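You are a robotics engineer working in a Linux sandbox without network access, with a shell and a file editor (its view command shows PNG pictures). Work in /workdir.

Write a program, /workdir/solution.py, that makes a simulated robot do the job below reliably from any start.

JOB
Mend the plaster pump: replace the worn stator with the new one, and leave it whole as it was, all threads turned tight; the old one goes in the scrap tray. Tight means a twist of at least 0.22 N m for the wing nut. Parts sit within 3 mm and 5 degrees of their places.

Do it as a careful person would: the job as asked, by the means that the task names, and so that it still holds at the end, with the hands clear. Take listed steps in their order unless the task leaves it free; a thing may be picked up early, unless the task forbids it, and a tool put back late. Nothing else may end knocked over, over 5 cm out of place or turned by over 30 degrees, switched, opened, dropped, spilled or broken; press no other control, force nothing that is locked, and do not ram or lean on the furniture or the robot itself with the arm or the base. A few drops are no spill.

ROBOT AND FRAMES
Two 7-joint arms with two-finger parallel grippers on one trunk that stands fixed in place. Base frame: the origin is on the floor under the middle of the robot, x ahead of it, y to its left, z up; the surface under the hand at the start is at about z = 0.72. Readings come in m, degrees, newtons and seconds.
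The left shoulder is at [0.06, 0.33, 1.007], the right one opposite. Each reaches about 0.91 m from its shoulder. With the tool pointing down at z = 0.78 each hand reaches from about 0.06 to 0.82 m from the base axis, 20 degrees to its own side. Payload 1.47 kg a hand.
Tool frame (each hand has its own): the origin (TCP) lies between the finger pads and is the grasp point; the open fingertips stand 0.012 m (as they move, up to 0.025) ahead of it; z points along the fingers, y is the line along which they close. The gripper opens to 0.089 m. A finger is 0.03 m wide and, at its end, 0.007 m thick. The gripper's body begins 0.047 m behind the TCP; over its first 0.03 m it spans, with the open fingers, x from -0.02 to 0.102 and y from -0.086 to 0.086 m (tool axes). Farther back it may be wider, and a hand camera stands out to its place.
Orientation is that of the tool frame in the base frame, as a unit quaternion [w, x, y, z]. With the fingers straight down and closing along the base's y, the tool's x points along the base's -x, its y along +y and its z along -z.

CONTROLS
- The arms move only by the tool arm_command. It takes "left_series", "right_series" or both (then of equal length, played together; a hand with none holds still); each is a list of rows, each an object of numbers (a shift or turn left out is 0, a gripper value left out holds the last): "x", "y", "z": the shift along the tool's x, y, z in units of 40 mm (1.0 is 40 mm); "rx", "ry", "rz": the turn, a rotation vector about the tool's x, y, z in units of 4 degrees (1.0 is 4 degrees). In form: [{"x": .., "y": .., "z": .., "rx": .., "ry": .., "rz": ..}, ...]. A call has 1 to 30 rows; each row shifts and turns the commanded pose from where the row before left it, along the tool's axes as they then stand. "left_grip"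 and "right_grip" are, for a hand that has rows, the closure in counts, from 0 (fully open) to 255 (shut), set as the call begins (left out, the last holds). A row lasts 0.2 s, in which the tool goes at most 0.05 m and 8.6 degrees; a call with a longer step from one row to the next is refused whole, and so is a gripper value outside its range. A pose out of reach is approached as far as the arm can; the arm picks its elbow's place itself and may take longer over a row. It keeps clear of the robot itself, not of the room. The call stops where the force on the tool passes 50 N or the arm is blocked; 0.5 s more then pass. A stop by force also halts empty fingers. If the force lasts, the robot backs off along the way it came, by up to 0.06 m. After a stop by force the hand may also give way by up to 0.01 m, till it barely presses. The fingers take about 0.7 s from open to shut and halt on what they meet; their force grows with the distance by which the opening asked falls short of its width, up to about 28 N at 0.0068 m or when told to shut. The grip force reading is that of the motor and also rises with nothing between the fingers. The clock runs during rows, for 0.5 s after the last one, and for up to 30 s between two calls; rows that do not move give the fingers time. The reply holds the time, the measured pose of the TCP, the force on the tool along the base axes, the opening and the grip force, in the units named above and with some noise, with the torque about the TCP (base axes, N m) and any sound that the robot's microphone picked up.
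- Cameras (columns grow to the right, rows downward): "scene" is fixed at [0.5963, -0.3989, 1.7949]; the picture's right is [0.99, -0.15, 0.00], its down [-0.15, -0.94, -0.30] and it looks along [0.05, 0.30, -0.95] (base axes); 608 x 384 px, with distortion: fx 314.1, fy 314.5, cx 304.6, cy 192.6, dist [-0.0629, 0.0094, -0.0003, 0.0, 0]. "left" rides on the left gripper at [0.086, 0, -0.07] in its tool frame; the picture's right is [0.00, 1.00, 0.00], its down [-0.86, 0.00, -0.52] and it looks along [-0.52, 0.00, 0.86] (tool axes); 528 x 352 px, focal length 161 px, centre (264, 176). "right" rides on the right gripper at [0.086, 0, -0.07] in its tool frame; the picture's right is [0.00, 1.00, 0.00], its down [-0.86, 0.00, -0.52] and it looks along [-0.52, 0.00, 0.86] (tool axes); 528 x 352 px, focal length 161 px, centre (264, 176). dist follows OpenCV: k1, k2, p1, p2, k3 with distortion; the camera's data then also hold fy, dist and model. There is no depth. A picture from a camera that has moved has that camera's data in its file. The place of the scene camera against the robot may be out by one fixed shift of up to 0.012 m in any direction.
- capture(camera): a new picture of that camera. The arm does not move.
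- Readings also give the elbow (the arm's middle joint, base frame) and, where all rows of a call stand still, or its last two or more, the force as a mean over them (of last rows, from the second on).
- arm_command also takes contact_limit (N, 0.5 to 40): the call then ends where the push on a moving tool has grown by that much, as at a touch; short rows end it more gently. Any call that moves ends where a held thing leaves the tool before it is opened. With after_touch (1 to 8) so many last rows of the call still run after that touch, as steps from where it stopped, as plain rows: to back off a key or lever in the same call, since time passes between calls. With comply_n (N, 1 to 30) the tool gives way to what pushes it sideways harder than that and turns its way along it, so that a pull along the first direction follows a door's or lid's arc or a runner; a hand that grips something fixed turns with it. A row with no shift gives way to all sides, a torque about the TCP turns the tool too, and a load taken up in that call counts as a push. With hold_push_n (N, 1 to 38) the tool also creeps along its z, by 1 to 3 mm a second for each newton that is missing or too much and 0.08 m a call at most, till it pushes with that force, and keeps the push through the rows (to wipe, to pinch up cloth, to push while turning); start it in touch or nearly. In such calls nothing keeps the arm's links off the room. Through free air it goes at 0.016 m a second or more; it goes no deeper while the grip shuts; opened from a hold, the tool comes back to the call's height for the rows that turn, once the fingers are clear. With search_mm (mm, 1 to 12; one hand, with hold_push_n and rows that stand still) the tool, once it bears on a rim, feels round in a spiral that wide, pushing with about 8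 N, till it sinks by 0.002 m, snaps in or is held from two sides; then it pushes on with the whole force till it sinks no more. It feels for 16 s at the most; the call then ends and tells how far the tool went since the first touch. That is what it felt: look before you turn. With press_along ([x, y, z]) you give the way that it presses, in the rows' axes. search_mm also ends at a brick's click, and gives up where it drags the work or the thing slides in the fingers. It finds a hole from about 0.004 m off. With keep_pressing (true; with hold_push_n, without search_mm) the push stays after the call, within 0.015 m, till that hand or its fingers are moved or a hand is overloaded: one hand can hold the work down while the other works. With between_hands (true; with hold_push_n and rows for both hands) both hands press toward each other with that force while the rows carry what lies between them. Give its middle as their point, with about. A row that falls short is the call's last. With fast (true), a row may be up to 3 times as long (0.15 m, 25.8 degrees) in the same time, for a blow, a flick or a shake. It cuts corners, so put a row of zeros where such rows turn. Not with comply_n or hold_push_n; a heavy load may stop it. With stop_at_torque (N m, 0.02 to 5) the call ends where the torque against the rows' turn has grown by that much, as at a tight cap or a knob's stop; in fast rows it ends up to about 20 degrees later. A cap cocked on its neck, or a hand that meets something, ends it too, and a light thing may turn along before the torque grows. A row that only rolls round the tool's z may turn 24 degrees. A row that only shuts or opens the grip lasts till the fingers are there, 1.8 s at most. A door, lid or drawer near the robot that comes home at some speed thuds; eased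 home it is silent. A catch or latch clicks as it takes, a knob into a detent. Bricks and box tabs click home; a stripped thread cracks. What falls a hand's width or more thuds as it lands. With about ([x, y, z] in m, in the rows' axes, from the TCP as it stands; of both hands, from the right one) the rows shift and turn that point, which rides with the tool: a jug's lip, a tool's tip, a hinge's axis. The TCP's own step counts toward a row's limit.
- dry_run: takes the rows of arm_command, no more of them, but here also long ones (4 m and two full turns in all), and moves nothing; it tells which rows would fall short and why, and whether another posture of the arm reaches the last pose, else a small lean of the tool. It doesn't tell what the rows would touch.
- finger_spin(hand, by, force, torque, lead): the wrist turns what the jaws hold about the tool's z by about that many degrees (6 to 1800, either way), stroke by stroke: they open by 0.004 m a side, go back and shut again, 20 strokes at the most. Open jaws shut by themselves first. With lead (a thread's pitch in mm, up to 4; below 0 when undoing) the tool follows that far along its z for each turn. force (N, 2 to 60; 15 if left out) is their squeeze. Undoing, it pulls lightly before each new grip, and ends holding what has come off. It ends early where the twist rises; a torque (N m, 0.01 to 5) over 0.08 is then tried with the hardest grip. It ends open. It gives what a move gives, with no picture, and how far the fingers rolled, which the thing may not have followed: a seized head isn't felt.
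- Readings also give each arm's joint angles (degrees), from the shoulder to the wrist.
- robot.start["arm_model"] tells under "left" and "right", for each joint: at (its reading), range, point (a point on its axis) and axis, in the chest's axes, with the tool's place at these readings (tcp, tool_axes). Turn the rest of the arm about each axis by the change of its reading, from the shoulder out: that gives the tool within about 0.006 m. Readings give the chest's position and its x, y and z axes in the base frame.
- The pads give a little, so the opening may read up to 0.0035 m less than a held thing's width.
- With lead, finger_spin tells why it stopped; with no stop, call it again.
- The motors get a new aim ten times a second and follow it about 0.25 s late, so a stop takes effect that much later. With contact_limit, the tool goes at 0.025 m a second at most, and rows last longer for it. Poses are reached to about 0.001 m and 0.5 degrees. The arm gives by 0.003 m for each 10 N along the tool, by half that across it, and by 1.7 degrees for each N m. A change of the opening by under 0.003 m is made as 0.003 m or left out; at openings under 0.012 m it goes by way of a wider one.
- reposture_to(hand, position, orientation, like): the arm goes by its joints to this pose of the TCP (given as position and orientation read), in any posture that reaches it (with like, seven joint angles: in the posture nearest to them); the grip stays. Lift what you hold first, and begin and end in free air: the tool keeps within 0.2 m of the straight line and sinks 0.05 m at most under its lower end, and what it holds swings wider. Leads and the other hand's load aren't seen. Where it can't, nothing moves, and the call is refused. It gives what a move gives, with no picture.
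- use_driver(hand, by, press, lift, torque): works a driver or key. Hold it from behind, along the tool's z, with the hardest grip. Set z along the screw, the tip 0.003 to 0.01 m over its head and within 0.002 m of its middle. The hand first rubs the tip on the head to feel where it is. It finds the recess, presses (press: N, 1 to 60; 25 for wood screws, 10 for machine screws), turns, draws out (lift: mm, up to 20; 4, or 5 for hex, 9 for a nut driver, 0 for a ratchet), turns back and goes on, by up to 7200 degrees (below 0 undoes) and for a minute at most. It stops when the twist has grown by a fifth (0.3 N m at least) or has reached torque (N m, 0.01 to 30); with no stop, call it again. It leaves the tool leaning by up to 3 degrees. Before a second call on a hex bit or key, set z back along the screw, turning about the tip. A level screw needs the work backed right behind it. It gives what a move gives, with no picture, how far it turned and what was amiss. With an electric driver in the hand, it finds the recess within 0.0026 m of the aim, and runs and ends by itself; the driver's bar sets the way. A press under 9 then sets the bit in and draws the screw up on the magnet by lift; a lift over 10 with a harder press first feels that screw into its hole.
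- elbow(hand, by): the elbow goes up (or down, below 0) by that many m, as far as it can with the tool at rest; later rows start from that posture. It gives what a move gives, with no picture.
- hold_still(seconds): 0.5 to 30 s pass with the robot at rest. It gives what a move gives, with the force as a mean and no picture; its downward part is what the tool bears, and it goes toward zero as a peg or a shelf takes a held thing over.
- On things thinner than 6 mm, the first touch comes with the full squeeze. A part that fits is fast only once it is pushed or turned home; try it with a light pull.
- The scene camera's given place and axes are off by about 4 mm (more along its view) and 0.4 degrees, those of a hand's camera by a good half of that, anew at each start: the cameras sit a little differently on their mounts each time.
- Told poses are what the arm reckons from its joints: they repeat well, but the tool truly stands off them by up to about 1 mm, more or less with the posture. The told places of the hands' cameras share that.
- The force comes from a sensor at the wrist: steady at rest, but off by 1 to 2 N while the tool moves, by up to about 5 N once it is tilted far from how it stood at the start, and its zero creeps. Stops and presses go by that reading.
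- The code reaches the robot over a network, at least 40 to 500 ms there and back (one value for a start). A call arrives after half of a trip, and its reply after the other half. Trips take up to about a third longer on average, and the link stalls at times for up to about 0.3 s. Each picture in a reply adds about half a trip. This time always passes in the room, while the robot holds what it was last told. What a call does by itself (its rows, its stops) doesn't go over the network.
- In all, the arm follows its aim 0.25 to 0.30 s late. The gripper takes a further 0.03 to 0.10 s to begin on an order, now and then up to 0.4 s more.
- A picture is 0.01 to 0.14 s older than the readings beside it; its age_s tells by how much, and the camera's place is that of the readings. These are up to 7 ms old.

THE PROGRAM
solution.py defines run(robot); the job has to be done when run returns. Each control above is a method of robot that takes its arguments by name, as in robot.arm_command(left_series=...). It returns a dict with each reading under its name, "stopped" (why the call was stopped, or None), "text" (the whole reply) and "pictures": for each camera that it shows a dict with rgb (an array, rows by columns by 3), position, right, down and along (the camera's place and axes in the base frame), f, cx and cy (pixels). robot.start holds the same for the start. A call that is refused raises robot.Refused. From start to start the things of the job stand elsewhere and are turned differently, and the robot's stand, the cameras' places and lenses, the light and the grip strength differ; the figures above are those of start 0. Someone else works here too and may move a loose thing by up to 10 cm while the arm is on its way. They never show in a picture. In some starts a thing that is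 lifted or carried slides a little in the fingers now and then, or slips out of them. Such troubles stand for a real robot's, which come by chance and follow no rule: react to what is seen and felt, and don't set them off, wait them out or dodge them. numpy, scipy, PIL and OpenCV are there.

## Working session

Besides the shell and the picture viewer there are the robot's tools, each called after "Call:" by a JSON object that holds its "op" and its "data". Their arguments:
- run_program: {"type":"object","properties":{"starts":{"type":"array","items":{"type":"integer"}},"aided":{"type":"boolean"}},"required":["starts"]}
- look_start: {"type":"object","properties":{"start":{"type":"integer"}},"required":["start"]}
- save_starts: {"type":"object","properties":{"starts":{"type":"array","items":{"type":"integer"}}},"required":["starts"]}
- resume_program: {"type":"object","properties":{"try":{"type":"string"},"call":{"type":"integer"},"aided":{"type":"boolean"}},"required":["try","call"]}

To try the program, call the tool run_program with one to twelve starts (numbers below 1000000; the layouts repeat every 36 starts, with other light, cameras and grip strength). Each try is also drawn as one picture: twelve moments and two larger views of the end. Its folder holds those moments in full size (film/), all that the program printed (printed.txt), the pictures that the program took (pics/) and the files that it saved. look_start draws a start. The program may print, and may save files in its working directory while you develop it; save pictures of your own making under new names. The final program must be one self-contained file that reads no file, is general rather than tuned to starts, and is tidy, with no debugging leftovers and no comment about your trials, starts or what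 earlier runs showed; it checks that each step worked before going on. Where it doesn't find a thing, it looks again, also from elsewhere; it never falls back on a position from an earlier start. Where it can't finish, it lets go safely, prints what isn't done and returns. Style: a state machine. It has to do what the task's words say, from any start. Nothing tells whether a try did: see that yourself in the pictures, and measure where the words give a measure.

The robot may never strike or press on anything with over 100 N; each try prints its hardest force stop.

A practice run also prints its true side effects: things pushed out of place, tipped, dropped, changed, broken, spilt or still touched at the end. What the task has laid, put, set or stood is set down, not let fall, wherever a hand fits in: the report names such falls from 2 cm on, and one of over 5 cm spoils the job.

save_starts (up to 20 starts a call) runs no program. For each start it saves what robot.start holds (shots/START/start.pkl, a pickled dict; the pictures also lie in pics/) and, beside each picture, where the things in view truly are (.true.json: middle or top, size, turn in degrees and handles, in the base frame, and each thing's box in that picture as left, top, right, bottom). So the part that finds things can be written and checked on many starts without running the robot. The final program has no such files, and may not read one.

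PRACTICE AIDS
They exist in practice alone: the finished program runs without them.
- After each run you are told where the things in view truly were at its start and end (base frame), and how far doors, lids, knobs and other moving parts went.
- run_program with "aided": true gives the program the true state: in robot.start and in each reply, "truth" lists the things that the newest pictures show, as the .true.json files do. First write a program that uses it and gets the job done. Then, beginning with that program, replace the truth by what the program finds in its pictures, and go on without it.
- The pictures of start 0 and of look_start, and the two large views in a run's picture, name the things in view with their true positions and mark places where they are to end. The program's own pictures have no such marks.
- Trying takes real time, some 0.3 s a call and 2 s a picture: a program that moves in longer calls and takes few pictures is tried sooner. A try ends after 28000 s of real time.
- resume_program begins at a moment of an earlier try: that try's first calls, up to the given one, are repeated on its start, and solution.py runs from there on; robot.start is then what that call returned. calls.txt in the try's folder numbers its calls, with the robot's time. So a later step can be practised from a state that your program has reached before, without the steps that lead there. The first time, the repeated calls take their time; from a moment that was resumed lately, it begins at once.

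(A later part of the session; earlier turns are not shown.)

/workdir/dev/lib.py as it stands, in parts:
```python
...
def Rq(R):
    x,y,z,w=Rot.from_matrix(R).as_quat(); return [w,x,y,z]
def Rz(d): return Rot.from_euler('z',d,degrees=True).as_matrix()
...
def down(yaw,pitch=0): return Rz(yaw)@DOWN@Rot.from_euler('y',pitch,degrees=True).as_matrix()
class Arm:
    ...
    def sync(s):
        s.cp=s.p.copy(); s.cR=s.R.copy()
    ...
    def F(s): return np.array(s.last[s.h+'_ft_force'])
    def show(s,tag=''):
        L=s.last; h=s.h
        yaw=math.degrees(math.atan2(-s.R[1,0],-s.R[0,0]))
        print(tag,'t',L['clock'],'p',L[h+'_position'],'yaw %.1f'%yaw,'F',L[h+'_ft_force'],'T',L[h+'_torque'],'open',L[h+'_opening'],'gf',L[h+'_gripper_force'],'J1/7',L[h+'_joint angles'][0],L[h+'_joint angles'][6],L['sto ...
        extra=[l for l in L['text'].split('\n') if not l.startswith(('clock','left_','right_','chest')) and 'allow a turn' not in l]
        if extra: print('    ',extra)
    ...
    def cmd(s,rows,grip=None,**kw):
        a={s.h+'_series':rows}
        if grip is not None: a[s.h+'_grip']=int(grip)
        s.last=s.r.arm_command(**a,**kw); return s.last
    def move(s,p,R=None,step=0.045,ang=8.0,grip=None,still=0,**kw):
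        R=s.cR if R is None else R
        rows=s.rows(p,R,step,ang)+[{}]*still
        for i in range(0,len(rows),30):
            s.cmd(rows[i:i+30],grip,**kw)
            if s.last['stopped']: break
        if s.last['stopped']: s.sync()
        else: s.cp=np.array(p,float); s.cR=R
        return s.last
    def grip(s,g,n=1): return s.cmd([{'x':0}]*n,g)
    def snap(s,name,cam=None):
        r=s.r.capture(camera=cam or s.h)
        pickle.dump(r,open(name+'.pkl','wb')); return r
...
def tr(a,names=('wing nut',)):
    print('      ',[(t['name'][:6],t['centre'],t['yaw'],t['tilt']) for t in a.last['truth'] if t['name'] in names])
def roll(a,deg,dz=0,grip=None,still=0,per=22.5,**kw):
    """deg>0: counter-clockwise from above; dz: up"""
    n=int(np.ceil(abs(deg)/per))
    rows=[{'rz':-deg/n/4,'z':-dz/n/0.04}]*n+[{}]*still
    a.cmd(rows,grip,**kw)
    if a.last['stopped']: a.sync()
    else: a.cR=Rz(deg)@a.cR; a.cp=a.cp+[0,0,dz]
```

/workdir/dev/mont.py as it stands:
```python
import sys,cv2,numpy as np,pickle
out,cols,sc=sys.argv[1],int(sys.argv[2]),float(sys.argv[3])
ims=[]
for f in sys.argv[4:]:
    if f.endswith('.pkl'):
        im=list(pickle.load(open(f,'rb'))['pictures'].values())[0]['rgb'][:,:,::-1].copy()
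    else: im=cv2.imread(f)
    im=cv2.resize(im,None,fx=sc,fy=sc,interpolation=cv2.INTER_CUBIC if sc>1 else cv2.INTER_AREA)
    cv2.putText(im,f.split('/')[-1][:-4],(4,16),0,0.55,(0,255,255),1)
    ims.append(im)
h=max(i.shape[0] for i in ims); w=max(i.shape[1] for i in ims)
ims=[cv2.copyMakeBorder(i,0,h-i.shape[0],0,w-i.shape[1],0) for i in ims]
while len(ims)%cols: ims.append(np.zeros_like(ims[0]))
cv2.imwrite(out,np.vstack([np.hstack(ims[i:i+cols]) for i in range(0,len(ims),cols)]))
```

View /workdir/pics/z.png

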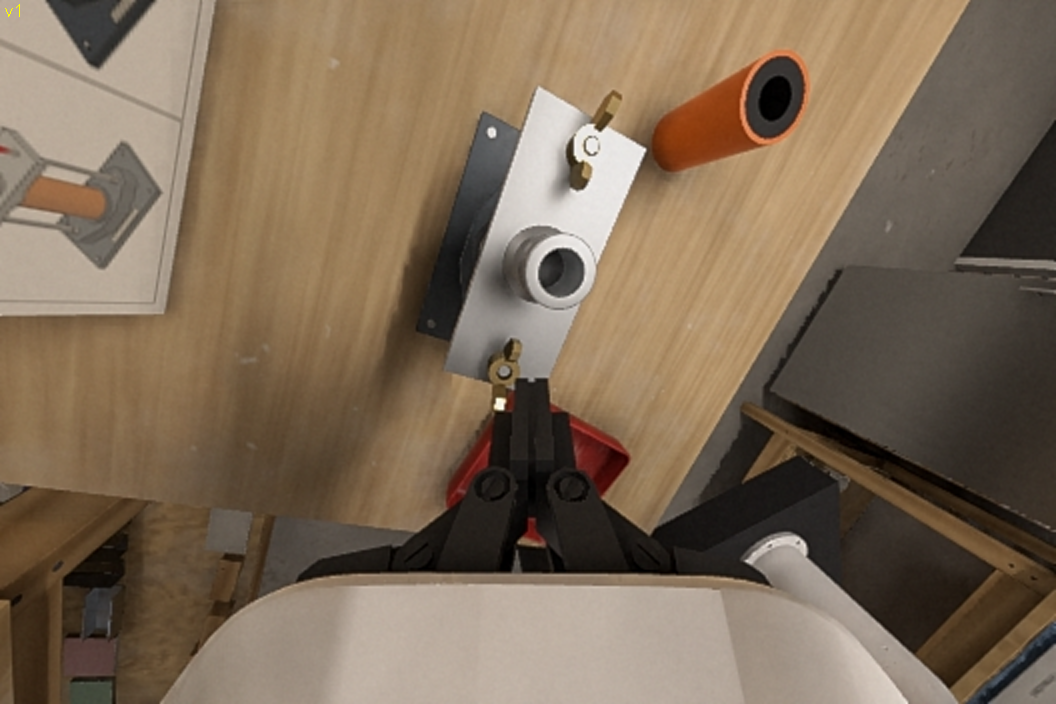

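```bash
cd /workdir; cat >> dev/lib.py <<'EOF'

class Kin:
    def __init__(s,start,hand):
        m=start['arm_model'][hand]
        s.at=np.array(m['at']); s.rng=np.array(m['range']); s.pt=np.array(m['point']); s.ax=np.array(m['axis']); s.ax/=np.linalg.norm(s.ax,axis=1)[:,None]
        s.tcp=np.array(m['tcp']); s.axes=np.array(m['tool_axes']).T
        s.c=np.array(start['chest position']); s.cR=np.array(start['chest axes']).T
    def fk(s,q):
        R=np.eye(3); t=np.zeros(3); P=[];A=[]
        for i in range(7):
            p=R@s.pt[i]+t; a=R@s.ax[i]; P.append(s.cR@p+s.c); A.append(s.cR@a)
            Ri=Rot.from_rotvec(a*np.radians(q[i]-s.at[i])).as_matrix()
            R=Ri@R; t=Ri@(t-p)+p
        return s.cR@(R@s.tcp+t)+s.c, s.cR@R@s.axes, np.array(P), np.array(A)
    def ik(s,p,R,q0,w=0.02):
        from scipy.optimize import least_squares
        q0=np.array(q0,float)
        def f(q):
            pp,RR,_,_=s.fk(q)
            return np.r_[(pp-p)*1000,np.degrees(Rot.from_matrix(R.T@RR).as_rotvec())*3,w*(q-q0)*np.array([.2,.1,1,.1,1,.1,.1])]
        r=least_squares(f,np.clip(q0,s.rng[:,0]+2,s.rng[:,1]-2),bounds=(s.rng[:,0]+1,s.rng[:,1]-1))
        return r.x,np.linalg.norm(r.fun[:6])
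EOF
python3 - <<'EOF'
import sys; sys.path.insert(0,'/workdir/dev')
from lib import *
np.set_printoptions(precision=1,suppress=True)
d=pickle.load(open('/workdir/shots/0/start.pkl','rb'))
for h,p in (('right',[0.617,-0.1,0.9]),('right',[0.734,-0.288,0.9]),('right',[0.699,-0.182,0.9]),('right',[0.658,-0.141,1.05]),('left',[0.457,0.465,0.9]),('left',[0.723,0.365,0.9]),('left',[0.275,0.469,0.82]),('right',[0.615,0.089,0.82])):
    k=Kin(d,h)
    for yaw in (-90,-180,-270):
        az=np.degrees(np.arctan2(p[1]-k.pt[0][1],p[0]-0.06))*k.ax[0][2]
        q,e=k.ik(np.array(p),down(yaw),[az,30,0,90,0,60,0]); print(h,p,yaw,q,round(e,2))
k=Kin(d,'right'); P=k.pt; print(np.linalg.norm(P[3]-P[1])*1000,np.linalg.norm(P[5]-P[3])*1000,(k.tcp-P[5])*1000)
EOF
```

```text
right [0.617, -0.1, 0.9] -90 [ 22.3  28.8   0.2  89.   -0.1  62.1 -67.5] 0.0
right [0.617, -0.1, 0.9] -180 [22.5 28.9 -0.1 89.   0.  62.2 22.4] 0.0
right [0.617, -0.1, 0.9] -270 [ 22.6  28.9  -0.3  89.    0.2  62.2 112.3] 0.0
right [0.734, -0.288, 0.9] -90 [  3.4  46.5   0.2  60.1  -0.1  73.4 -86.4] 0.0
right [0.734, -0.288, 0.9] -180 [ 3.6 46.5 -0.  60.1  0.  73.4  3.6] 0.0
right [0.734, -0.288, 0.9] -270 [ 3.6 46.5 -0.2 60.1  0.2 73.4 93.5] 0.0
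right [0.699, -0.182, 0.9] -90 [ 12.9  40.9   0.2  69.5  -0.1  69.5 -76.9] 0.0
right [0.699, -0.182, 0.9] -180 [13.  41.  -0.  69.5  0.  69.6 13. ] 0.0
right [0.699, -0.182, 0.9] -270 [ 13.2  41.   -0.2  69.5   0.2  69.6 103. ] 0.0
right [0.658, -0.141, 1.05] -90 [ 17.4  34.3   0.1  55.8  -0.1  90.  -72.4] 0.0
right [0.658, -0.141, 1.05] -180 [17.5 34.3 -0.  55.7  0.  90.  17.5] 0.0
right [0.658, -0.141, 1.05] -270 [ 17.6  34.3  -0.2  55.7   0.1  90.  107.5] 0.0
left [0.457, 0.465, 0.9] -90 [-18.8  -4.6   0.1 133.8   0.   50.8  71.2] 0.0
left [0.457, 0.465, 0.9] -180 [-18.7  -4.6  -0.  133.8  -0.   50.8 -18.8] 0.0
left [0.457, 0.465, 0.9] -270 [ -18.7   -4.6   -0.1  133.8   -0.    50.8 -108.8] 0.0
left [0.723, 0.365, 0.9] -90 [-2.9 43.2 -0.2 65.7  0.1 71.1 86.9] 0.0
left [0.723, 0.365, 0.9] -180 [-3.  43.2  0.  65.8 -0.  71.1 -3. ] 0.0
left [0.723, 0.365, 0.9] -270 [ -3.1  43.2   0.2  65.7  -0.2  71.1 -92.9] 0.0
left [0.275, 0.469, 0.82] -90 [-33.  -27.9   0.2 170.2   0.1  37.7  57.1] 0.0
left [0.275, 0.469, 0.82] -180 [-32.8 -27.9  -0.1 170.2  -0.1  37.7 -32.8] 0.0
left [0.275, 0.469, 0.82] -270 [ -32.5  -27.9   -0.4  170.2   -0.3   37.7 -122.7] 0.0
right [0.615, 0.089, 0.82] -90 [ 37.   56.3   0.1  56.1  -0.1  67.6 -52.9] 0.0
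right [0.615, 0.089, 0.82] -180 [37.1 56.4 -0.1 56.   0.1 67.6 37. ] 0.0
right [0.615, 0.089, 0.82] -270 [ 37.2  56.4  -0.3  56.    0.2  67.6 127. ] 0.0
297.6788370039093 351.13161350126256 [  55.8   51.7 -246.8]
```

```bash
cd /workdir; python3 - <<'EOF'
s=open('dev/lib.py').read()
s=s.replace("""'J1/7',L[h+'_joint angles'][0],L[h+'_joint angles'][6],L['stopped'] or '')""","""'J',[round(j) for j in L[h+'_joint angles']],(L['stopped'] or '')[:90])""")
s=s.replace("and 'allow a turn' not in l]","and 'allow a turn' not in l and not l.startswith('stopped')]")
s=s.replace("""        if s.last['stopped']: s.sync()
        else: s.cp=np.array(p,float)""","""        if s.last['stopped'] and 'line' in s.last['stopped']:
            u=np.array(p)-s.cp; u/=np.linalg.norm(u); s.cp=s.cp+u*(u@(s.p-s.cp))
        elif s.last['stopped']: s.sync()
        else: s.cp=np.array(p,float)""")
s+='''
def repost(a,p,R):
    k=Kin(a.r.start if 'arm_model' in a.r.start else pickle.load(open('/workdir/shots/0/start.pkl','rb')),a.h)
    az=np.degrees(np.arctan2(p[1]-k.pt[0][1],p[0]-0.06))*k.ax[0][2]
    q,e=k.ik(np.array(p),R,[az,30,0,90,0,60,0])
    a.last=a.r.reposture_to(hand=a.h,position=[float(v) for v in p],orientation=[float(v) for v in Rq(R)],like=[float(v) for v in q])
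    a.cp=np.array(p,float); a.cR=R
'''
open('dev/lib.py','w').write(s)
EOF
cat > solution.py <<'EOF'
import sys; sys.path.insert(0,'/workdir/dev')
from lib import *
import time
def run(robot):
    t0=time.time()
    a=Arm(robot,'right')
    n=np.array([0.617,-0.100,0.])
    repost(a,n+[0,0,1.08],down(135)); a.show('above'); print(time.time()-t0)
    z=0.894
    a.move(n+[0,0,0.96],down(135),grip=110); a.snap('v0'); print(time.time()-t0)
    a.move(n+[0,0,z],down(135),grip=110); a.show()
    for k in range(24):
        a.cmd([{}]*2+[{'rz':-22.5/4,'z':-0.000625/8/0.04}]*7+[{'rz':-22.5/4,'z':-(0.003+0.000625/8)/0.04}]+[{}],255); a.show('turned %d'%k); tr(a)
        if a.last['stopped']: return
        z+=0.000625
        a.cp=n+[0,0,z+0.003]; a.cR=down(-45)
        if k>2 and a.p[2]>z+0.0019 and a.F[2]>-2: break
        a.cmd([{'z':0.003/0.04},{}]+[{'rz':22.5/4}]*8,110); a.show('back')
        if a.last['stopped']: return
    else: return
    a.move(a.cp+[0,0,0.02],step=0.005,contact_limit=6); a.show('lift'); tr(a); a.snap('v1')
    print(time.time()-t0)
EOF
```

```text
(no output)
```

Call:
{"op": "run_program", "data": {"starts": [0], "aided": true}}

```text
start 0: the program crashed; ended at 8 s after 5 calls; force stops 0; side effects: none; picture: runs/007_start0/film.png
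truly, at the start (base frame, m): new stator middle [0.683, -0.327, 0.77], turned -128.0 degrees; outlet flange middle [0.658, -0.141, 0.869], turned -45.0 degrees; wing nut middle [0.617, -0.1, 0.867], turned -45.0 degrees; wing nut middle [0.699, -0.182, 0.867], turned -45.0 degrees; worn stator middle [0.658, -0.141, 0.796], turned -45.0 degrees; worm scrap top [0.427, -0.076, 0.724], turned -58.0 degrees
truly, at the end (base frame, m): new stator middle [0.683, -0.327, 0.77], turned -128.0 degrees; outlet flange middle [0.658, -0.141, 0.869], turned -45.0 degrees; wing nut middle [0.617, -0.1, 0.867], turned -45.0 degrees; wing nut middle [0.699, -0.182, 0.867], turned -45.0 degrees; worn stator middle [0.658, -0.141, 0.796], turned -45.0 degrees; worm scrap top [0.427, -0.076, 0.724], turned -58.0 degrees; scrap tray middle [0.427, -0.076, 0.737], turned -58.0 degrees; pump leaflet middle [0.939, 0.038, 0.853], turned -48.0 degrees; switch rocker middle [0.888, -0.307, 0.727], turned -45.0 degrees; socket cover middle [0.824, -0.371, 0.727], turned -45.0 degrees
above t 4.9 p [0.6168, -0.1, 1.08] yaw 135.0 F [-0.1, 0.1, -0.3] T [-0.01, -0.03, 0.0] open 0.0888 gf 0.1 J [23, 29, -2, 59, 1, 92, 67] 
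6.5560302734375
11.089855670928955
 t 7.9 p [0.6163, -0.0999, 0.8936] yaw 135.1 F [0.0, 0.4, 0.0] T [-0.06, 0.0, -0.01] open 0.0508 gf 0.0 J [24, 29, -2, 90, 1, 61, 67] 
Traceback (most recent call last):
  File "solution.py", line 13, in run
    a.cmd([{}]*2+[{'rz':-22.5/4,'z':-0.000625/8/0.04}]*7+[{'rz':-22.5/4,'z':-(0.003+0.000625/8)/0.04}]+[{}],255); a.show('turned %d'%k); tr(a)
    ~~~~~^^^^^^^^^^^^^^^^^^^^^^^^^^^^^^^^^^^^^^^^^^^^^^^^^^^^^^^^^^^^^^^^^^^^^^^^^^^^^^^^^^^^^^^^^^^^^^^^^^^^^^^
  File "/workdir/dev/lib.py", line 39, in cmd
    s.last=s.r.arm_command(**a,**kw); return s.last
           ~~~~~~~~~~~~~~~^^^^^^^^^^
Refused: row 10 steps farther than a row can; nothing moved
```

```bash
cd /workdir; cut -c1-170 runs/007_start0/printed.txt | head -24
```

```text
above t 4.9 p [0.6168, -0.1, 1.08] yaw 135.0 F [-0.1, 0.1, -0.3] T [-0.01, -0.03, 0.0] open 0.0888 gf 0.1 J [23, 29, -2, 59, 1, 92, 67] 
6.5560302734375
11.089855670928955
 t 7.9 p [0.6163, -0.0999, 0.8936] yaw 135.1 F [0.0, 0.4, 0.0] T [-0.06, 0.0, -0.01] open 0.0508 gf 0.0 J [24, 29, -2, 90, 1, 61, 67] 
Traceback (most recent call last):
  File "solution.py", line 13, in run
    a.cmd([{}]*2+[{'rz':-22.5/4,'z':-0.000625/8/0.04}]*7+[{'rz':-22.5/4,'z':-(0.003+0.000625/8)/0.04}]+[{}],255); a.show('turned %d'%k); tr(a)
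    ~~~~~^^^^^^^^^^^^^^^^^^^^^^^^^^^^^^^^^^^^^^^^^^^^^^^^^^^^^^^^^^^^^^^^^^^^^^^^^^^^^^^^^^^^^^^^^^^^^^^^^^^^^^^
  File "/workdir/dev/lib.py", line 39, in cmd
    s.last=s.r.arm_command(**a,**kw); return s.last
           ~~~~~~~~~~~~~~~^^^^^^^^^^
Refused: row 10 steps farther than a row can; nothing moved
```

```bash
cd /workdir; python3 - <<'EOF'
s=open('solution.py').read()
s=s.replace("""*7+[{'rz':-22.5/4,'z':-(0.003+0.000625/8)/0.04}]+[{}],255)""","""*8+[{'z':-0.003/0.04}],255)""")
open('solution.py','w').write(s)
EOF
```

```text
(no output)
```

Call:
{"op": "run_program", "data": {"starts": [0], "aided": true}}

```text
start 0: the program ran to its end; ended at 86 s after 31 calls; force stops 0; side effects: worm nut0 is still touched; picture: runs/008_start0/film.png
truly, at the start (base frame, m): new stator middle [0.683, -0.327, 0.77], turned -128.0 degrees; outlet flange middle [0.658, -0.141, 0.869], turned -45.0 degrees; wing nut middle [0.617, -0.1, 0.867], turned -45.0 degrees; wing nut middle [0.699, -0.182, 0.867], turned -45.0 degrees; worn stator middle [0.658, -0.141, 0.796], turned -45.0 degrees; worm scrap top [0.427, -0.076, 0.724], turned -58.0 degrees
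truly, at the end (base frame, m): new stator middle [0.683, -0.327, 0.77], turned -128.0 degrees; outlet flange middle [0.658, -0.141, 0.869], turned -45.0 degrees; wing nut middle [0.617, -0.099, 0.899], turned 135.0 degrees; wing nut middle [0.699, -0.182, 0.867], turned -45.0 degrees; worn stator middle [0.658, -0.141, 0.796], turned -45.0 degrees; worm scrap top [0.427, -0.076, 0.724], turned -58.0 degrees; scrap tray middle [0.427, -0.076, 0.737], turned -58.0 degrees; pump leaflet middle [0.939, 0.038, 0.853], turned -48.0 degrees; switch rocker middle [0.888, -0.307, 0.727], turned -45.0 degrees; socket cover middle [0.824, -0.371, 0.727], turned -45.0 degrees
f 0.0 J [23, 29, -1, 89, 1, 62, 67] 
turned 7 t 54.1 p [0.617, -0.1012, 0.9003] yaw -44.8 F [3.1, -0.9, -5.3] T [-0.19, -0.18, -0.04] open 0.0044 gf 26.3 J [0, 32, 29, 88, -17, 64, -103] 
       [('wing n', [0.617, -0.1, 0.872], -45.0, 0), ('wing n', [0.699, -0.182, 0.867], -45.0, 0)]
back t 56.8 p [0.617, -0.1003, 0.9005] yaw 134.8 F [0.3, 0.6, 0.5] T [-0.09, 0.04, 0.0] open 0.0504 gf 0.0 J [24, 29, -2, 89, 1, 62, 67] 
turned 8 t 60.1 p [0.6173, -0.1014, 0.9011] yaw -44.8 F [3.4, -0.5, -5.2] T [-0.06, -0.1, -0.04] open 0.0044 gf 25.9 J [0, 32, 28, 89, -16, 64, -103] 
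       [('wing n', [0.617, -0.1, 0.873], 135.0, 0), ('wing n', [0.699, -0.182, 0.867], -45.0, 0)]
back t 62.9 p [0.6171, -0.0999, 0.901] yaw 134.9 F [0.0, 0.1, 0.9] T [-0.02, -0.01, 0.01] open 0.0504 gf 0.1 J [24, 29, -2, 89, 1, 62, 67] 
turned 9 t 66.3 p [0.6177, -0.1017, 0.9016] yaw -45.0 F [3.3, -0.6, -5.7] T [-0.18, -0.07, -0.04] open 0.0044 gf 25.8 J [1, 32, 28, 88, -16, 64, -103] 
       [('wing n', [0.617, -0.1, 0.874], -45.0, 0), ('wing n', [0.699, -0.182, 0.867], -45.0, 0)]
back t 69.0 p [0.6172, -0.0996, 0.9023] yaw 134.8 F [-0.2, 0.4, 0.2] T [-0.06, -0.05, 0.0] open 0.0504 gf 0.0 J [24, 29, -2, 89, 2, 62, 67] 
turned 10 t 72.3 p [0.6176, -0.1014, 0.9024] yaw -44.8 F [3.2, -0.2, -5.3] T [-0.04, -0.11, -0.04] open 0.0044 gf 25.9 J [0, 32, 30, 88, -17, 64, -102] 
       [('wing n', [0.617, -0.1, 0.874], 135.0, 0), ('wing n', [0.699, -0.182, 0.867], -45.0, 0)]
back t 75.0 p [0.6171, -0.0998, 0.9027] yaw 134.6 F [-0.2, -0.4, 0.1] T [0.06, -0.03, 0.0] open 0.0513 gf 0.0 J [23, 29, -1, 88, 1, 63, 68] 
turned 11 t 78.3 p [0.6177, -0.1015, 0.9029] yaw -45.0 F [2.3, -2.5, -3.9] T [-0.05, -0.06, -0.04] open 0.0044 gf 26.6 J [0, 32, 29, 88, -17, 64, -102] 
       [('wing n', [0.617, -0.1, 0.875], -45.0, 0), ('wing n', [0.699, -0.182, 0.867], -45.0, 0)]
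back t 81.0 p [0.6174, -0.0998, 0.9033] yaw 134.6 F [-0.1, 0.3, -0.1] T [-0.05, -0.03, 0.0] open 0.0499 gf 0.0 J [24, 29, -2, 89, 1, 62, 67] 
turned 12 t 84.3 p [0.6173, -0.1004, 0.9065] yaw -45.1 F [0.2, -1.8, -0.8] T [-0.11, 0.02, 0.0] open 0.0044 gf 25.9 J [1, 32, 28, 87, -16, 65, -103] 
       [('wing n', [0.617, -0.099, 0.878], 135.0, 0), ('wing n', [0.699, -0.182, 0.867], -45.0, 0)]
lift t 86.1 p [0.6171, -0.1001, 0.9275] yaw -45.0 F [0.4, 0.3, 0.4] T [-0.05, 0.04, -0.01] open 0.0044 gf 26.2 J [0, 30, 29, 86, -15, 68, -103] 
       [('wing n', [0.616, -0.099, 0.9], 135.0, 0), ('wing n', [0.699, -0.182, 0.867], -45.0, 0)]
191.8014223575592
```

```bash
cd /workdir; cut -c1-170 runs/008_start0/printed.txt | head -24
```

```text
above t 4.9 p [0.6168, -0.1, 1.08] yaw 135.0 F [-0.1, 0.1, -0.3] T [-0.01, -0.03, 0.0] open 0.0888 gf 0.1 J [23, 29, -2, 59, 1, 92, 67] 
6.298493146896362
10.255716323852539
 t 7.9 p [0.6163, -0.0999, 0.8936] yaw 135.1 F [0.0, 0.4, 0.0] T [-0.06, 0.0, -0.01] open 0.0508 gf 0.0 J [24, 29, -2, 90, 1, 61, 67] 
turned 0 t 11.2 p [0.6176, -0.1018, 0.8944] yaw -45.0 F [2.4, -1.4, -4.4] T [-0.23, -0.07, -0.04] open 0.0044 gf 26.1 J [0, 32, 28, 89, -17, 63, -102] 
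       [('wing n', [0.617, -0.1, 0.868], 135.0, 0), ('wing n', [0.699, -0.182, 0.867], -45.0, 0)]
back t 14.1 p [0.6172, -0.1, 0.8949] yaw 134.8 F [0.4, -0.3, 0.1] T [0.04, 0.06, 0.0] open 0.0504 gf 0.0 J [24, 29, -2, 89, 1, 62, 67] 
turned 1 t 17.4 p [0.6171, -0.1014, 0.8954] yaw -44.9 F [0.1, -1.6, -5.9] T [-0.23, -0.12, 0.0] open 0.0044 gf 26.2 J [0, 32, 28, 89, -16, 63, -103] 
       [('wing n', [0.617, -0.1, 0.869], -45.0, 0), ('wing n', [0.699, -0.182, 0.867], -45.0, 0)]
back t 20.1 p [0.6172, -0.1005, 0.895] yaw 134.7 F [0.4, 0.3, 0.2] T [-0.05, 0.06, 0.0] open 0.0504 gf 0.0 J [23, 29, 0, 89, 0, 62, 67] 
turned 2 t 23.4 p [0.6171, -0.1013, 0.8957] yaw -44.9 F [1.1, -2.1, -6.5] T [-0.12, -0.09, 0.02] open 0.0044 gf 26.4 J [-1, 32, 29, 89, -17, 63, -102] 
       [('wing n', [0.617, -0.1, 0.869], 135.0, 0), ('wing n', [0.699, -0.182, 0.867], -45.0, 0)]
back t 26.1 p [0.617, -0.1007, 0.8966] yaw 134.6 F [0.0, 0.4, -0.1] T [-0.07, 0.0, 0.0] open 0.0504 gf 0.1 J [23, 29, -1, 89, 1, 62, 67] 
turned 3 t 29.6 p [0.6175, -0.1015, 0.8968] yaw -45.1 F [3.3, -1.0, -5.1] T [-0.17, -0.05, -0.04] open 0.0044 gf 26.3 J [0, 32, 29, 89, -17, 63, -102] 
       [('wing n', [0.617, -0.1, 0.87], -45.0, 0), ('wing n', [0.699, -0.182, 0.867], -45.0, 0)]
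back t 32.3 p [0.6173, -0.0999, 0.8974] yaw 134.8 F [-0.2, 0.5, -0.2] T [-0.07, -0.03, 0.0] open 0.0513 gf 0.0 J [24, 29, -2, 89, 1, 62, 67] 
turned 4 t 35.6 p [0.6172, -0.1012, 0.8976] yaw -44.8 F [3.5, -1.0, -4.6] T [-0.05, -0.02, -0.04] open 0.0044 gf 26.2 J [0, 32, 28, 89, -17, 63, -103] 
       [('wing n', [0.617, -0.1, 0.871], 135.0, 0), ('wing n', [0.699, -0.182, 0.867], -45.0, 0)]
back t 38.3 p [0.6168, -0.0995, 0.8982] yaw 134.6 F [0.6, 0.0, 0.4] T [0.0, 0.09, -0.01] open 0.0504 gf 0.0 J [24, 29, -2, 89, 1, 62, 67] 
turned 5 t 41.6 p [0.6179, -0.102, 0.8982] yaw -45.0 F [2.7, -1.9, -3.7] T [-0.15, -0.08, -0.03] open 0.0044 gf 25.9 J [1, 32, 28, 89, -16, 63, -103] 
       [('wing n', [0.617, -0.1, 0.871], -45.0, 0), ('wing n', [0.699, -0.182, 0.867], -45.0, 0)]
back t 44.4 p [0.6169, -0.1004, 0.8987] yaw 134.8 F [0.3, 0.4, 0.0] T [-0.07, 0.04, 0.0] open 0.0508 gf 0.1 J [24, 29, -2, 89, 2, 62, 67] 
turned 6 t 47.9 p [0.6178, -0.1019, 0.8989] yaw -45.0 F [2.4, -1.7, -4.9] T [-0.2, -0.09, -0.04] open 0.0044 gf 26.3 J [-1, 32, 29, 89, -17, 64, -102] 
       [('wing n', [0.617, -0.1, 0.872], 135.0, 0), ('wing n', [0.699, -0.182, 0.867], -45.0, 0)]
```

```bash
cd /workdir; cat > solution.py <<'EOF'
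import sys; sys.path.insert(0,'/workdir/dev')
from lib import *
import time
C=np.array([0.658,-0.141,0.])
def L(x,y,z): return C+Rz(-45)@np.array([x,y,z])
def run(robot):
    t0=time.time()
    a=Arm(robot,'right'); a.cR=down(-45)
    a.move(L(-0.058,0,0.95),down(-90)); a.move(L(-0.05,-0.11,0.95),down(-135));  a.snap('v0')
    a.move(L(-0.05,-0.11,0.775),down(-135)); a.show('low'); a.snap('v1')
    a.move(L(-0.05,-0.11,0.750),step=0.002,contact_limit=3); a.show('touch'); tr(a)
    a.grip(110); a.move(a.cp+[0,0,0.04]); tr(a); a.snap('v2')
    a.move(L(-0.05,-0.11,0.95))
    a.move(L(0.058,0,0.95),down(135)); a.snap('v3')
    for rows,kw in (([{'rz':-18}]*2+[{'rz':-9}],dict(fast=True)),([{'rz':9}]*5,dict(fast=True)),([{'rz':-6}]*7+[{'rz':-3}],{}),([{'rz':6}]*7+[{'rz':3}],{})):
        try:
            a.cmd(rows,**kw); a.show(str(len(rows)))
        except robot.Refused as e: print('refused',e); 
    a.show('now')
    print(robot.dry_run(right_series=[{'rz':6}]*8)['text'])
    print(time.time()-t0)
EOF
```

```text
(no output)
```

Call:
{"op": "resume_program", "data": {"try": "008_start0", "call": 31, "aided": true}}

```text
start 0: the program ran to its end; ended at 107 s after 17 calls; force stops 0; side effects: none; picture: runs/009_start0/film.png
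truly, at the start (base frame, m): new stator middle [0.683, -0.327, 0.77], turned -128.0 degrees; outlet flange middle [0.658, -0.141, 0.869], turned -45.0 degrees; wing nut middle [0.617, -0.1, 0.867], turned -45.0 degrees; wing nut middle [0.699, -0.182, 0.867], turned -45.0 degrees; worn stator middle [0.658, -0.141, 0.796], turned -45.0 degrees; worm scrap top [0.427, -0.076, 0.724], turned -58.0 degrees
truly, at the end (base frame, m): new stator middle [0.683, -0.327, 0.77], turned -128.0 degrees; outlet flange middle [0.657, -0.141, 0.869], turned -45.0 degrees; wing nut middle [0.58, -0.184, 0.728], turned 83.0 degrees; wing nut middle [0.699, -0.182, 0.867], turned -45.0 degrees; worn stator middle [0.658, -0.141, 0.796], turned -45.0 degrees; worm scrap top [0.427, -0.076, 0.724], turned -58.0 degrees; switch rocker middle [0.888, -0.307, 0.727], turned -45.0 degrees; socket cover middle [0.824, -0.371, 0.727], turned -45.0 degrees; pump leaflet middle [0.939, 0.038, 0.853], turned -48.0 degrees; scrap tray middle [0.427, -0.076, 0.737], turned -58.0 degrees; wall box middle [0.895, -0.435, 0.743], turned -45.0 degrees; wall box middle [0.967, -0.362, 0.743], turned -45.0 degrees; wall box middle [1.039, -0.29, 0.743], turned -45.0 degrees
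low t 92.0 p [0.5499, -0.1804, 0.7856] yaw -134.3 F [-1.6, 0.6, 14.3] T [0.95, -0.98, 0.18] open 0.0044 gf 26.7 J [3, 23, 14, 122, -8, 33, -24] 
touch t 93.7 p [0.5504, -0.1796, 0.7848] yaw -134.2 F [0.1, 0.6, 1.0] T [-0.01, -0.03, 0.02] open 0.0044 gf 26.4 J [3, 23, 14, 122, -8, 32, -24] stopped in row 3 (right hand): the force on the tool changed by as much as was asked; the 
       [('wing n', [0.552, -0.178, 0.757], 46.0, 4), ('wing n', [0.699, -0.182, 0.867], -45.0, 0)]
       [('wing n', [0.58, -0.184, 0.728], 83.0, 120), ('wing n', [0.699, -0.182, 0.867], -45.0, 0)]
refused row 1 steps farther than a row can; nothing moved
refused row 1 steps farther than a row can; nothing moved
8 t 103.9 p [0.6956, -0.1828, 0.9577] yaw -44.3 F [0.0, 0.0, 0.3] T [-0.01, -0.02, 0.0] open 0.0508 gf 0.0 J [-8, 39, 32, 70, -19, 73, -113] 
8 t 106.2 p [0.6961, -0.1829, 0.9572] yaw 135.3 F [0.7, 0.3, 0.6] T [-0.07, 0.08, 0.0] open 0.0508 gf 0.1 J [10, 35, 3, 70, -1, 71, 58] 
now t 106.2 p [0.6961, -0.1829, 0.9572] yaw 135.3 F [0.7, 0.3, 0.6] T [-0.07, 0.08, 0.0] open 0.0508 gf 0.1 J [10, 35, 3, 70, -1, 71, 58] 
right hand would fall short: row 7, 8 (row 7: joint 7 at its end (1 is at the shoulder); short by 0.0 m and 20.0 degrees; another posture of the arm reaches the last pose)
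46.58679151535034
```

```bash
cd /workdir; ls runs
```

```text
003_start0
004_start0
005_start0
006_start0
007_start0
008_start0
009_start0
```

```bash
cd /workdir; python3 dev/mont.py pics/z.png 2 1.7 runs/008_start0/v{0,1}.pkl runs/009_start0/v{0,2,3}.pkl; ls runs/009_start0/film
```

```text
00_0s.png
01_14s.png
02_20s.png
03_32s.png
04_44s.png
05_51s.png
06_63s.png
07_69s.png
08_81s.png
09_92s.png
10_98s.png
11_107s.png
```

View /workdir/pics/z.png

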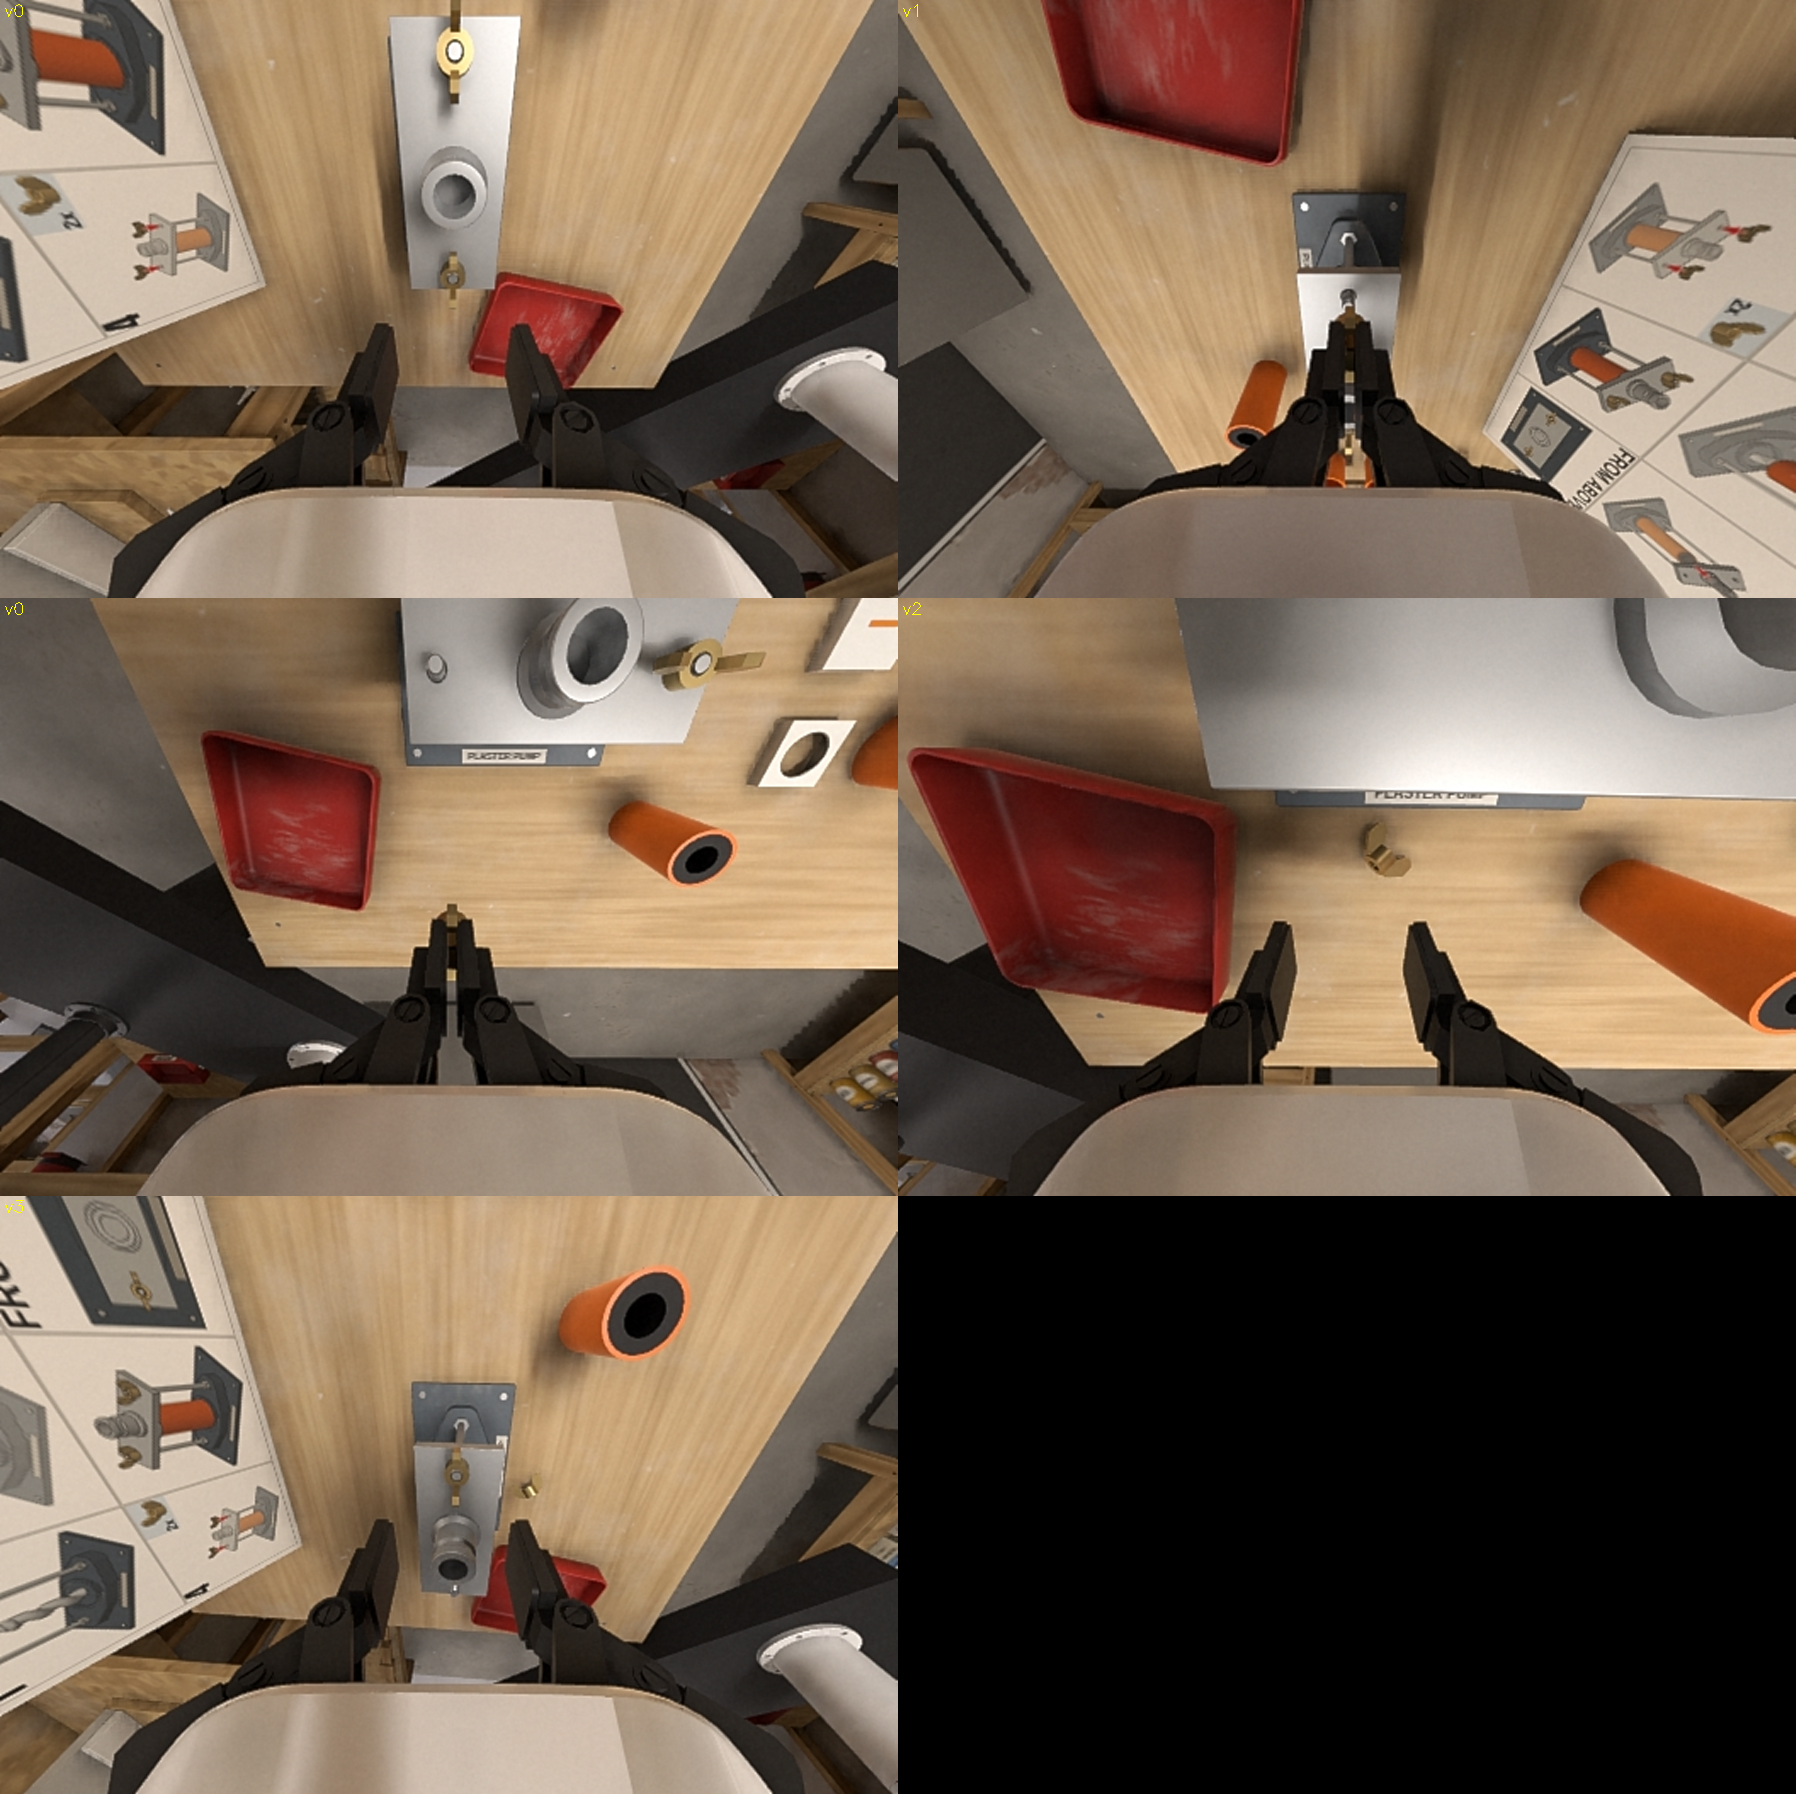

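View /workdir/runs/009_start0/film.png

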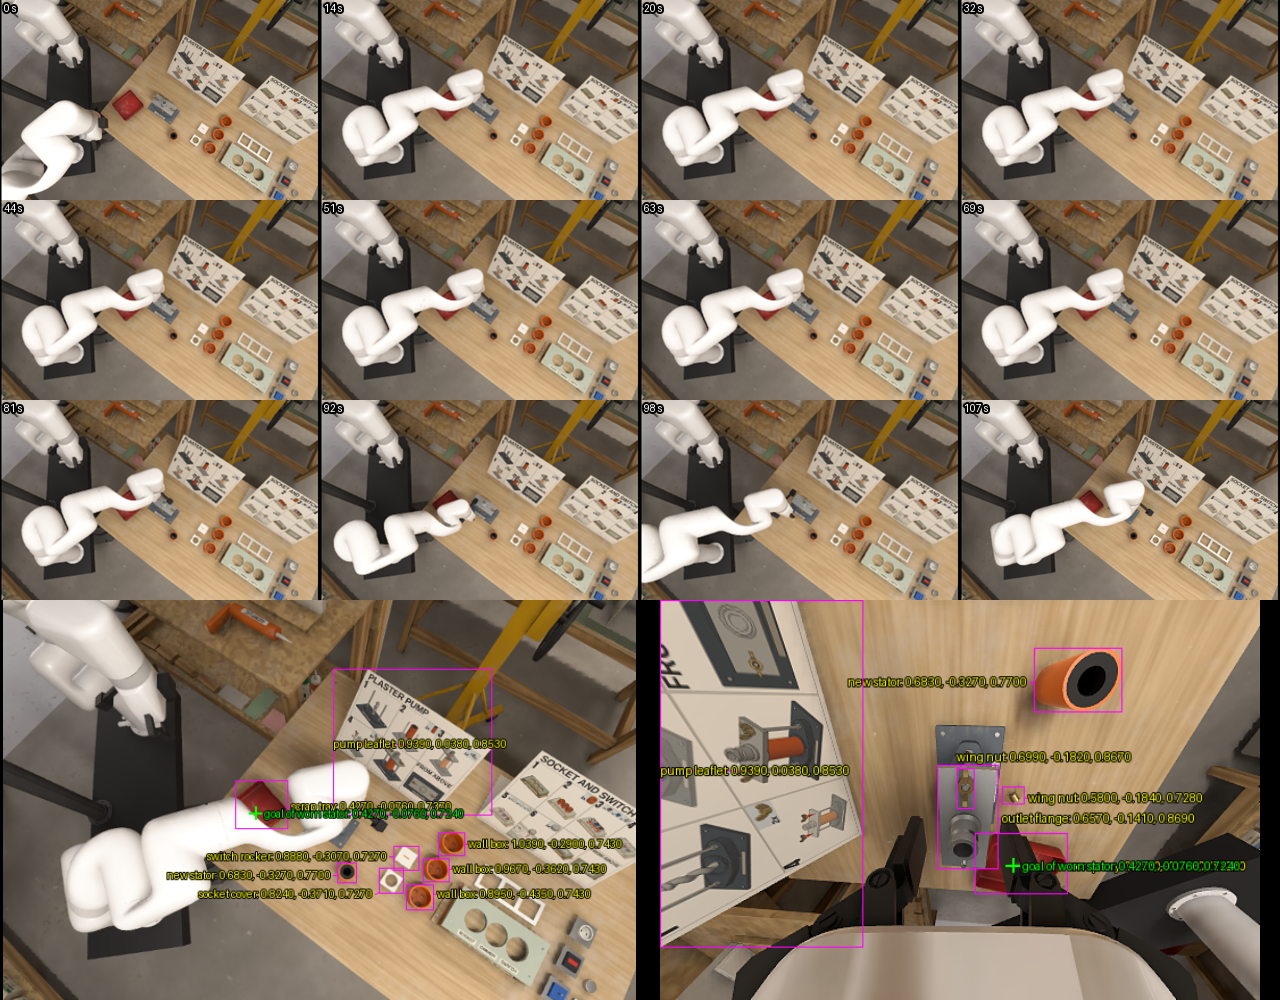

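```bash
cd /workdir; cat >> dev/lib.py <<'EOF'

def unscrew(a,n,yaw0,z=0.894,quiet=True):
    a.move(n+[0,0,z],down(yaw0),grip=110)
    for k in range(24):
        a.cmd([{}]*2+[{'rz':-22.5/4,'z':-0.000625/8/0.04}]*8+([{'z':-0.003/0.04}] if k>10 else []),255)
        if k>10 or not quiet: a.show('turned %d'%k); tr(a)
        if a.last['stopped']: raise Exception(a.last['stopped'])
        z+=0.000625
        a.cp=n+[0,0,z+0.003]; a.cR=down(yaw0+180)
        if k>10 and a.F[2]>-2.2: break
        a.cmd([{'z':0.003/0.04 if k>10 else 0},{}]+[{'rz':22.5/4}]*8,110)
    a.move(a.cp+[0,0,0.02],step=0.005,contact_limit=6); a.show('lift'); tr(a)
ALL=('wing nut','outlet flange','worn stator','new stator')
EOF
cat > solution.py <<'EOF'
import sys; sys.path.insert(0,'/workdir/dev')
from lib import *
import time
C=np.array([0.658,-0.141,0.])
def L(x,y,z): return C+Rz(-45)@np.array([x,y,z])
def run(robot):
    t0=time.time()
    a=Arm(robot,'right'); a.cR=down(-45)
    def park(x,y,nm):
        a.move(np.r_[a.cp[:2],0.95]); a.move(L(x,y,0.95),down(-45))
        a.move(L(x,y,0.770),down(-45)); a.show('low')
        a.move(L(x,y,0.750),step=0.002,contact_limit=3); a.show('touch'); tr(a)
        a.grip(110); a.snap(nm+'a'); a.move(a.cp+[0,0,0.04]); tr(a); a.snap(nm+'b')
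        a.move(np.r_[a.cp[:2],0.95])
    park(0.0,-0.14,'v0')
    a.move(L(0.058,0,0.95),down(-45)); roll(a,-180)
    unscrew(a,L(0.058,0,0),135)
    park(0.06,-0.14,'v1')
    a.move(L(0,0,0.95),down(-45),grip=0); a.snap('v2')
    print(time.time()-t0)
EOF
```

```text
(no output)
```

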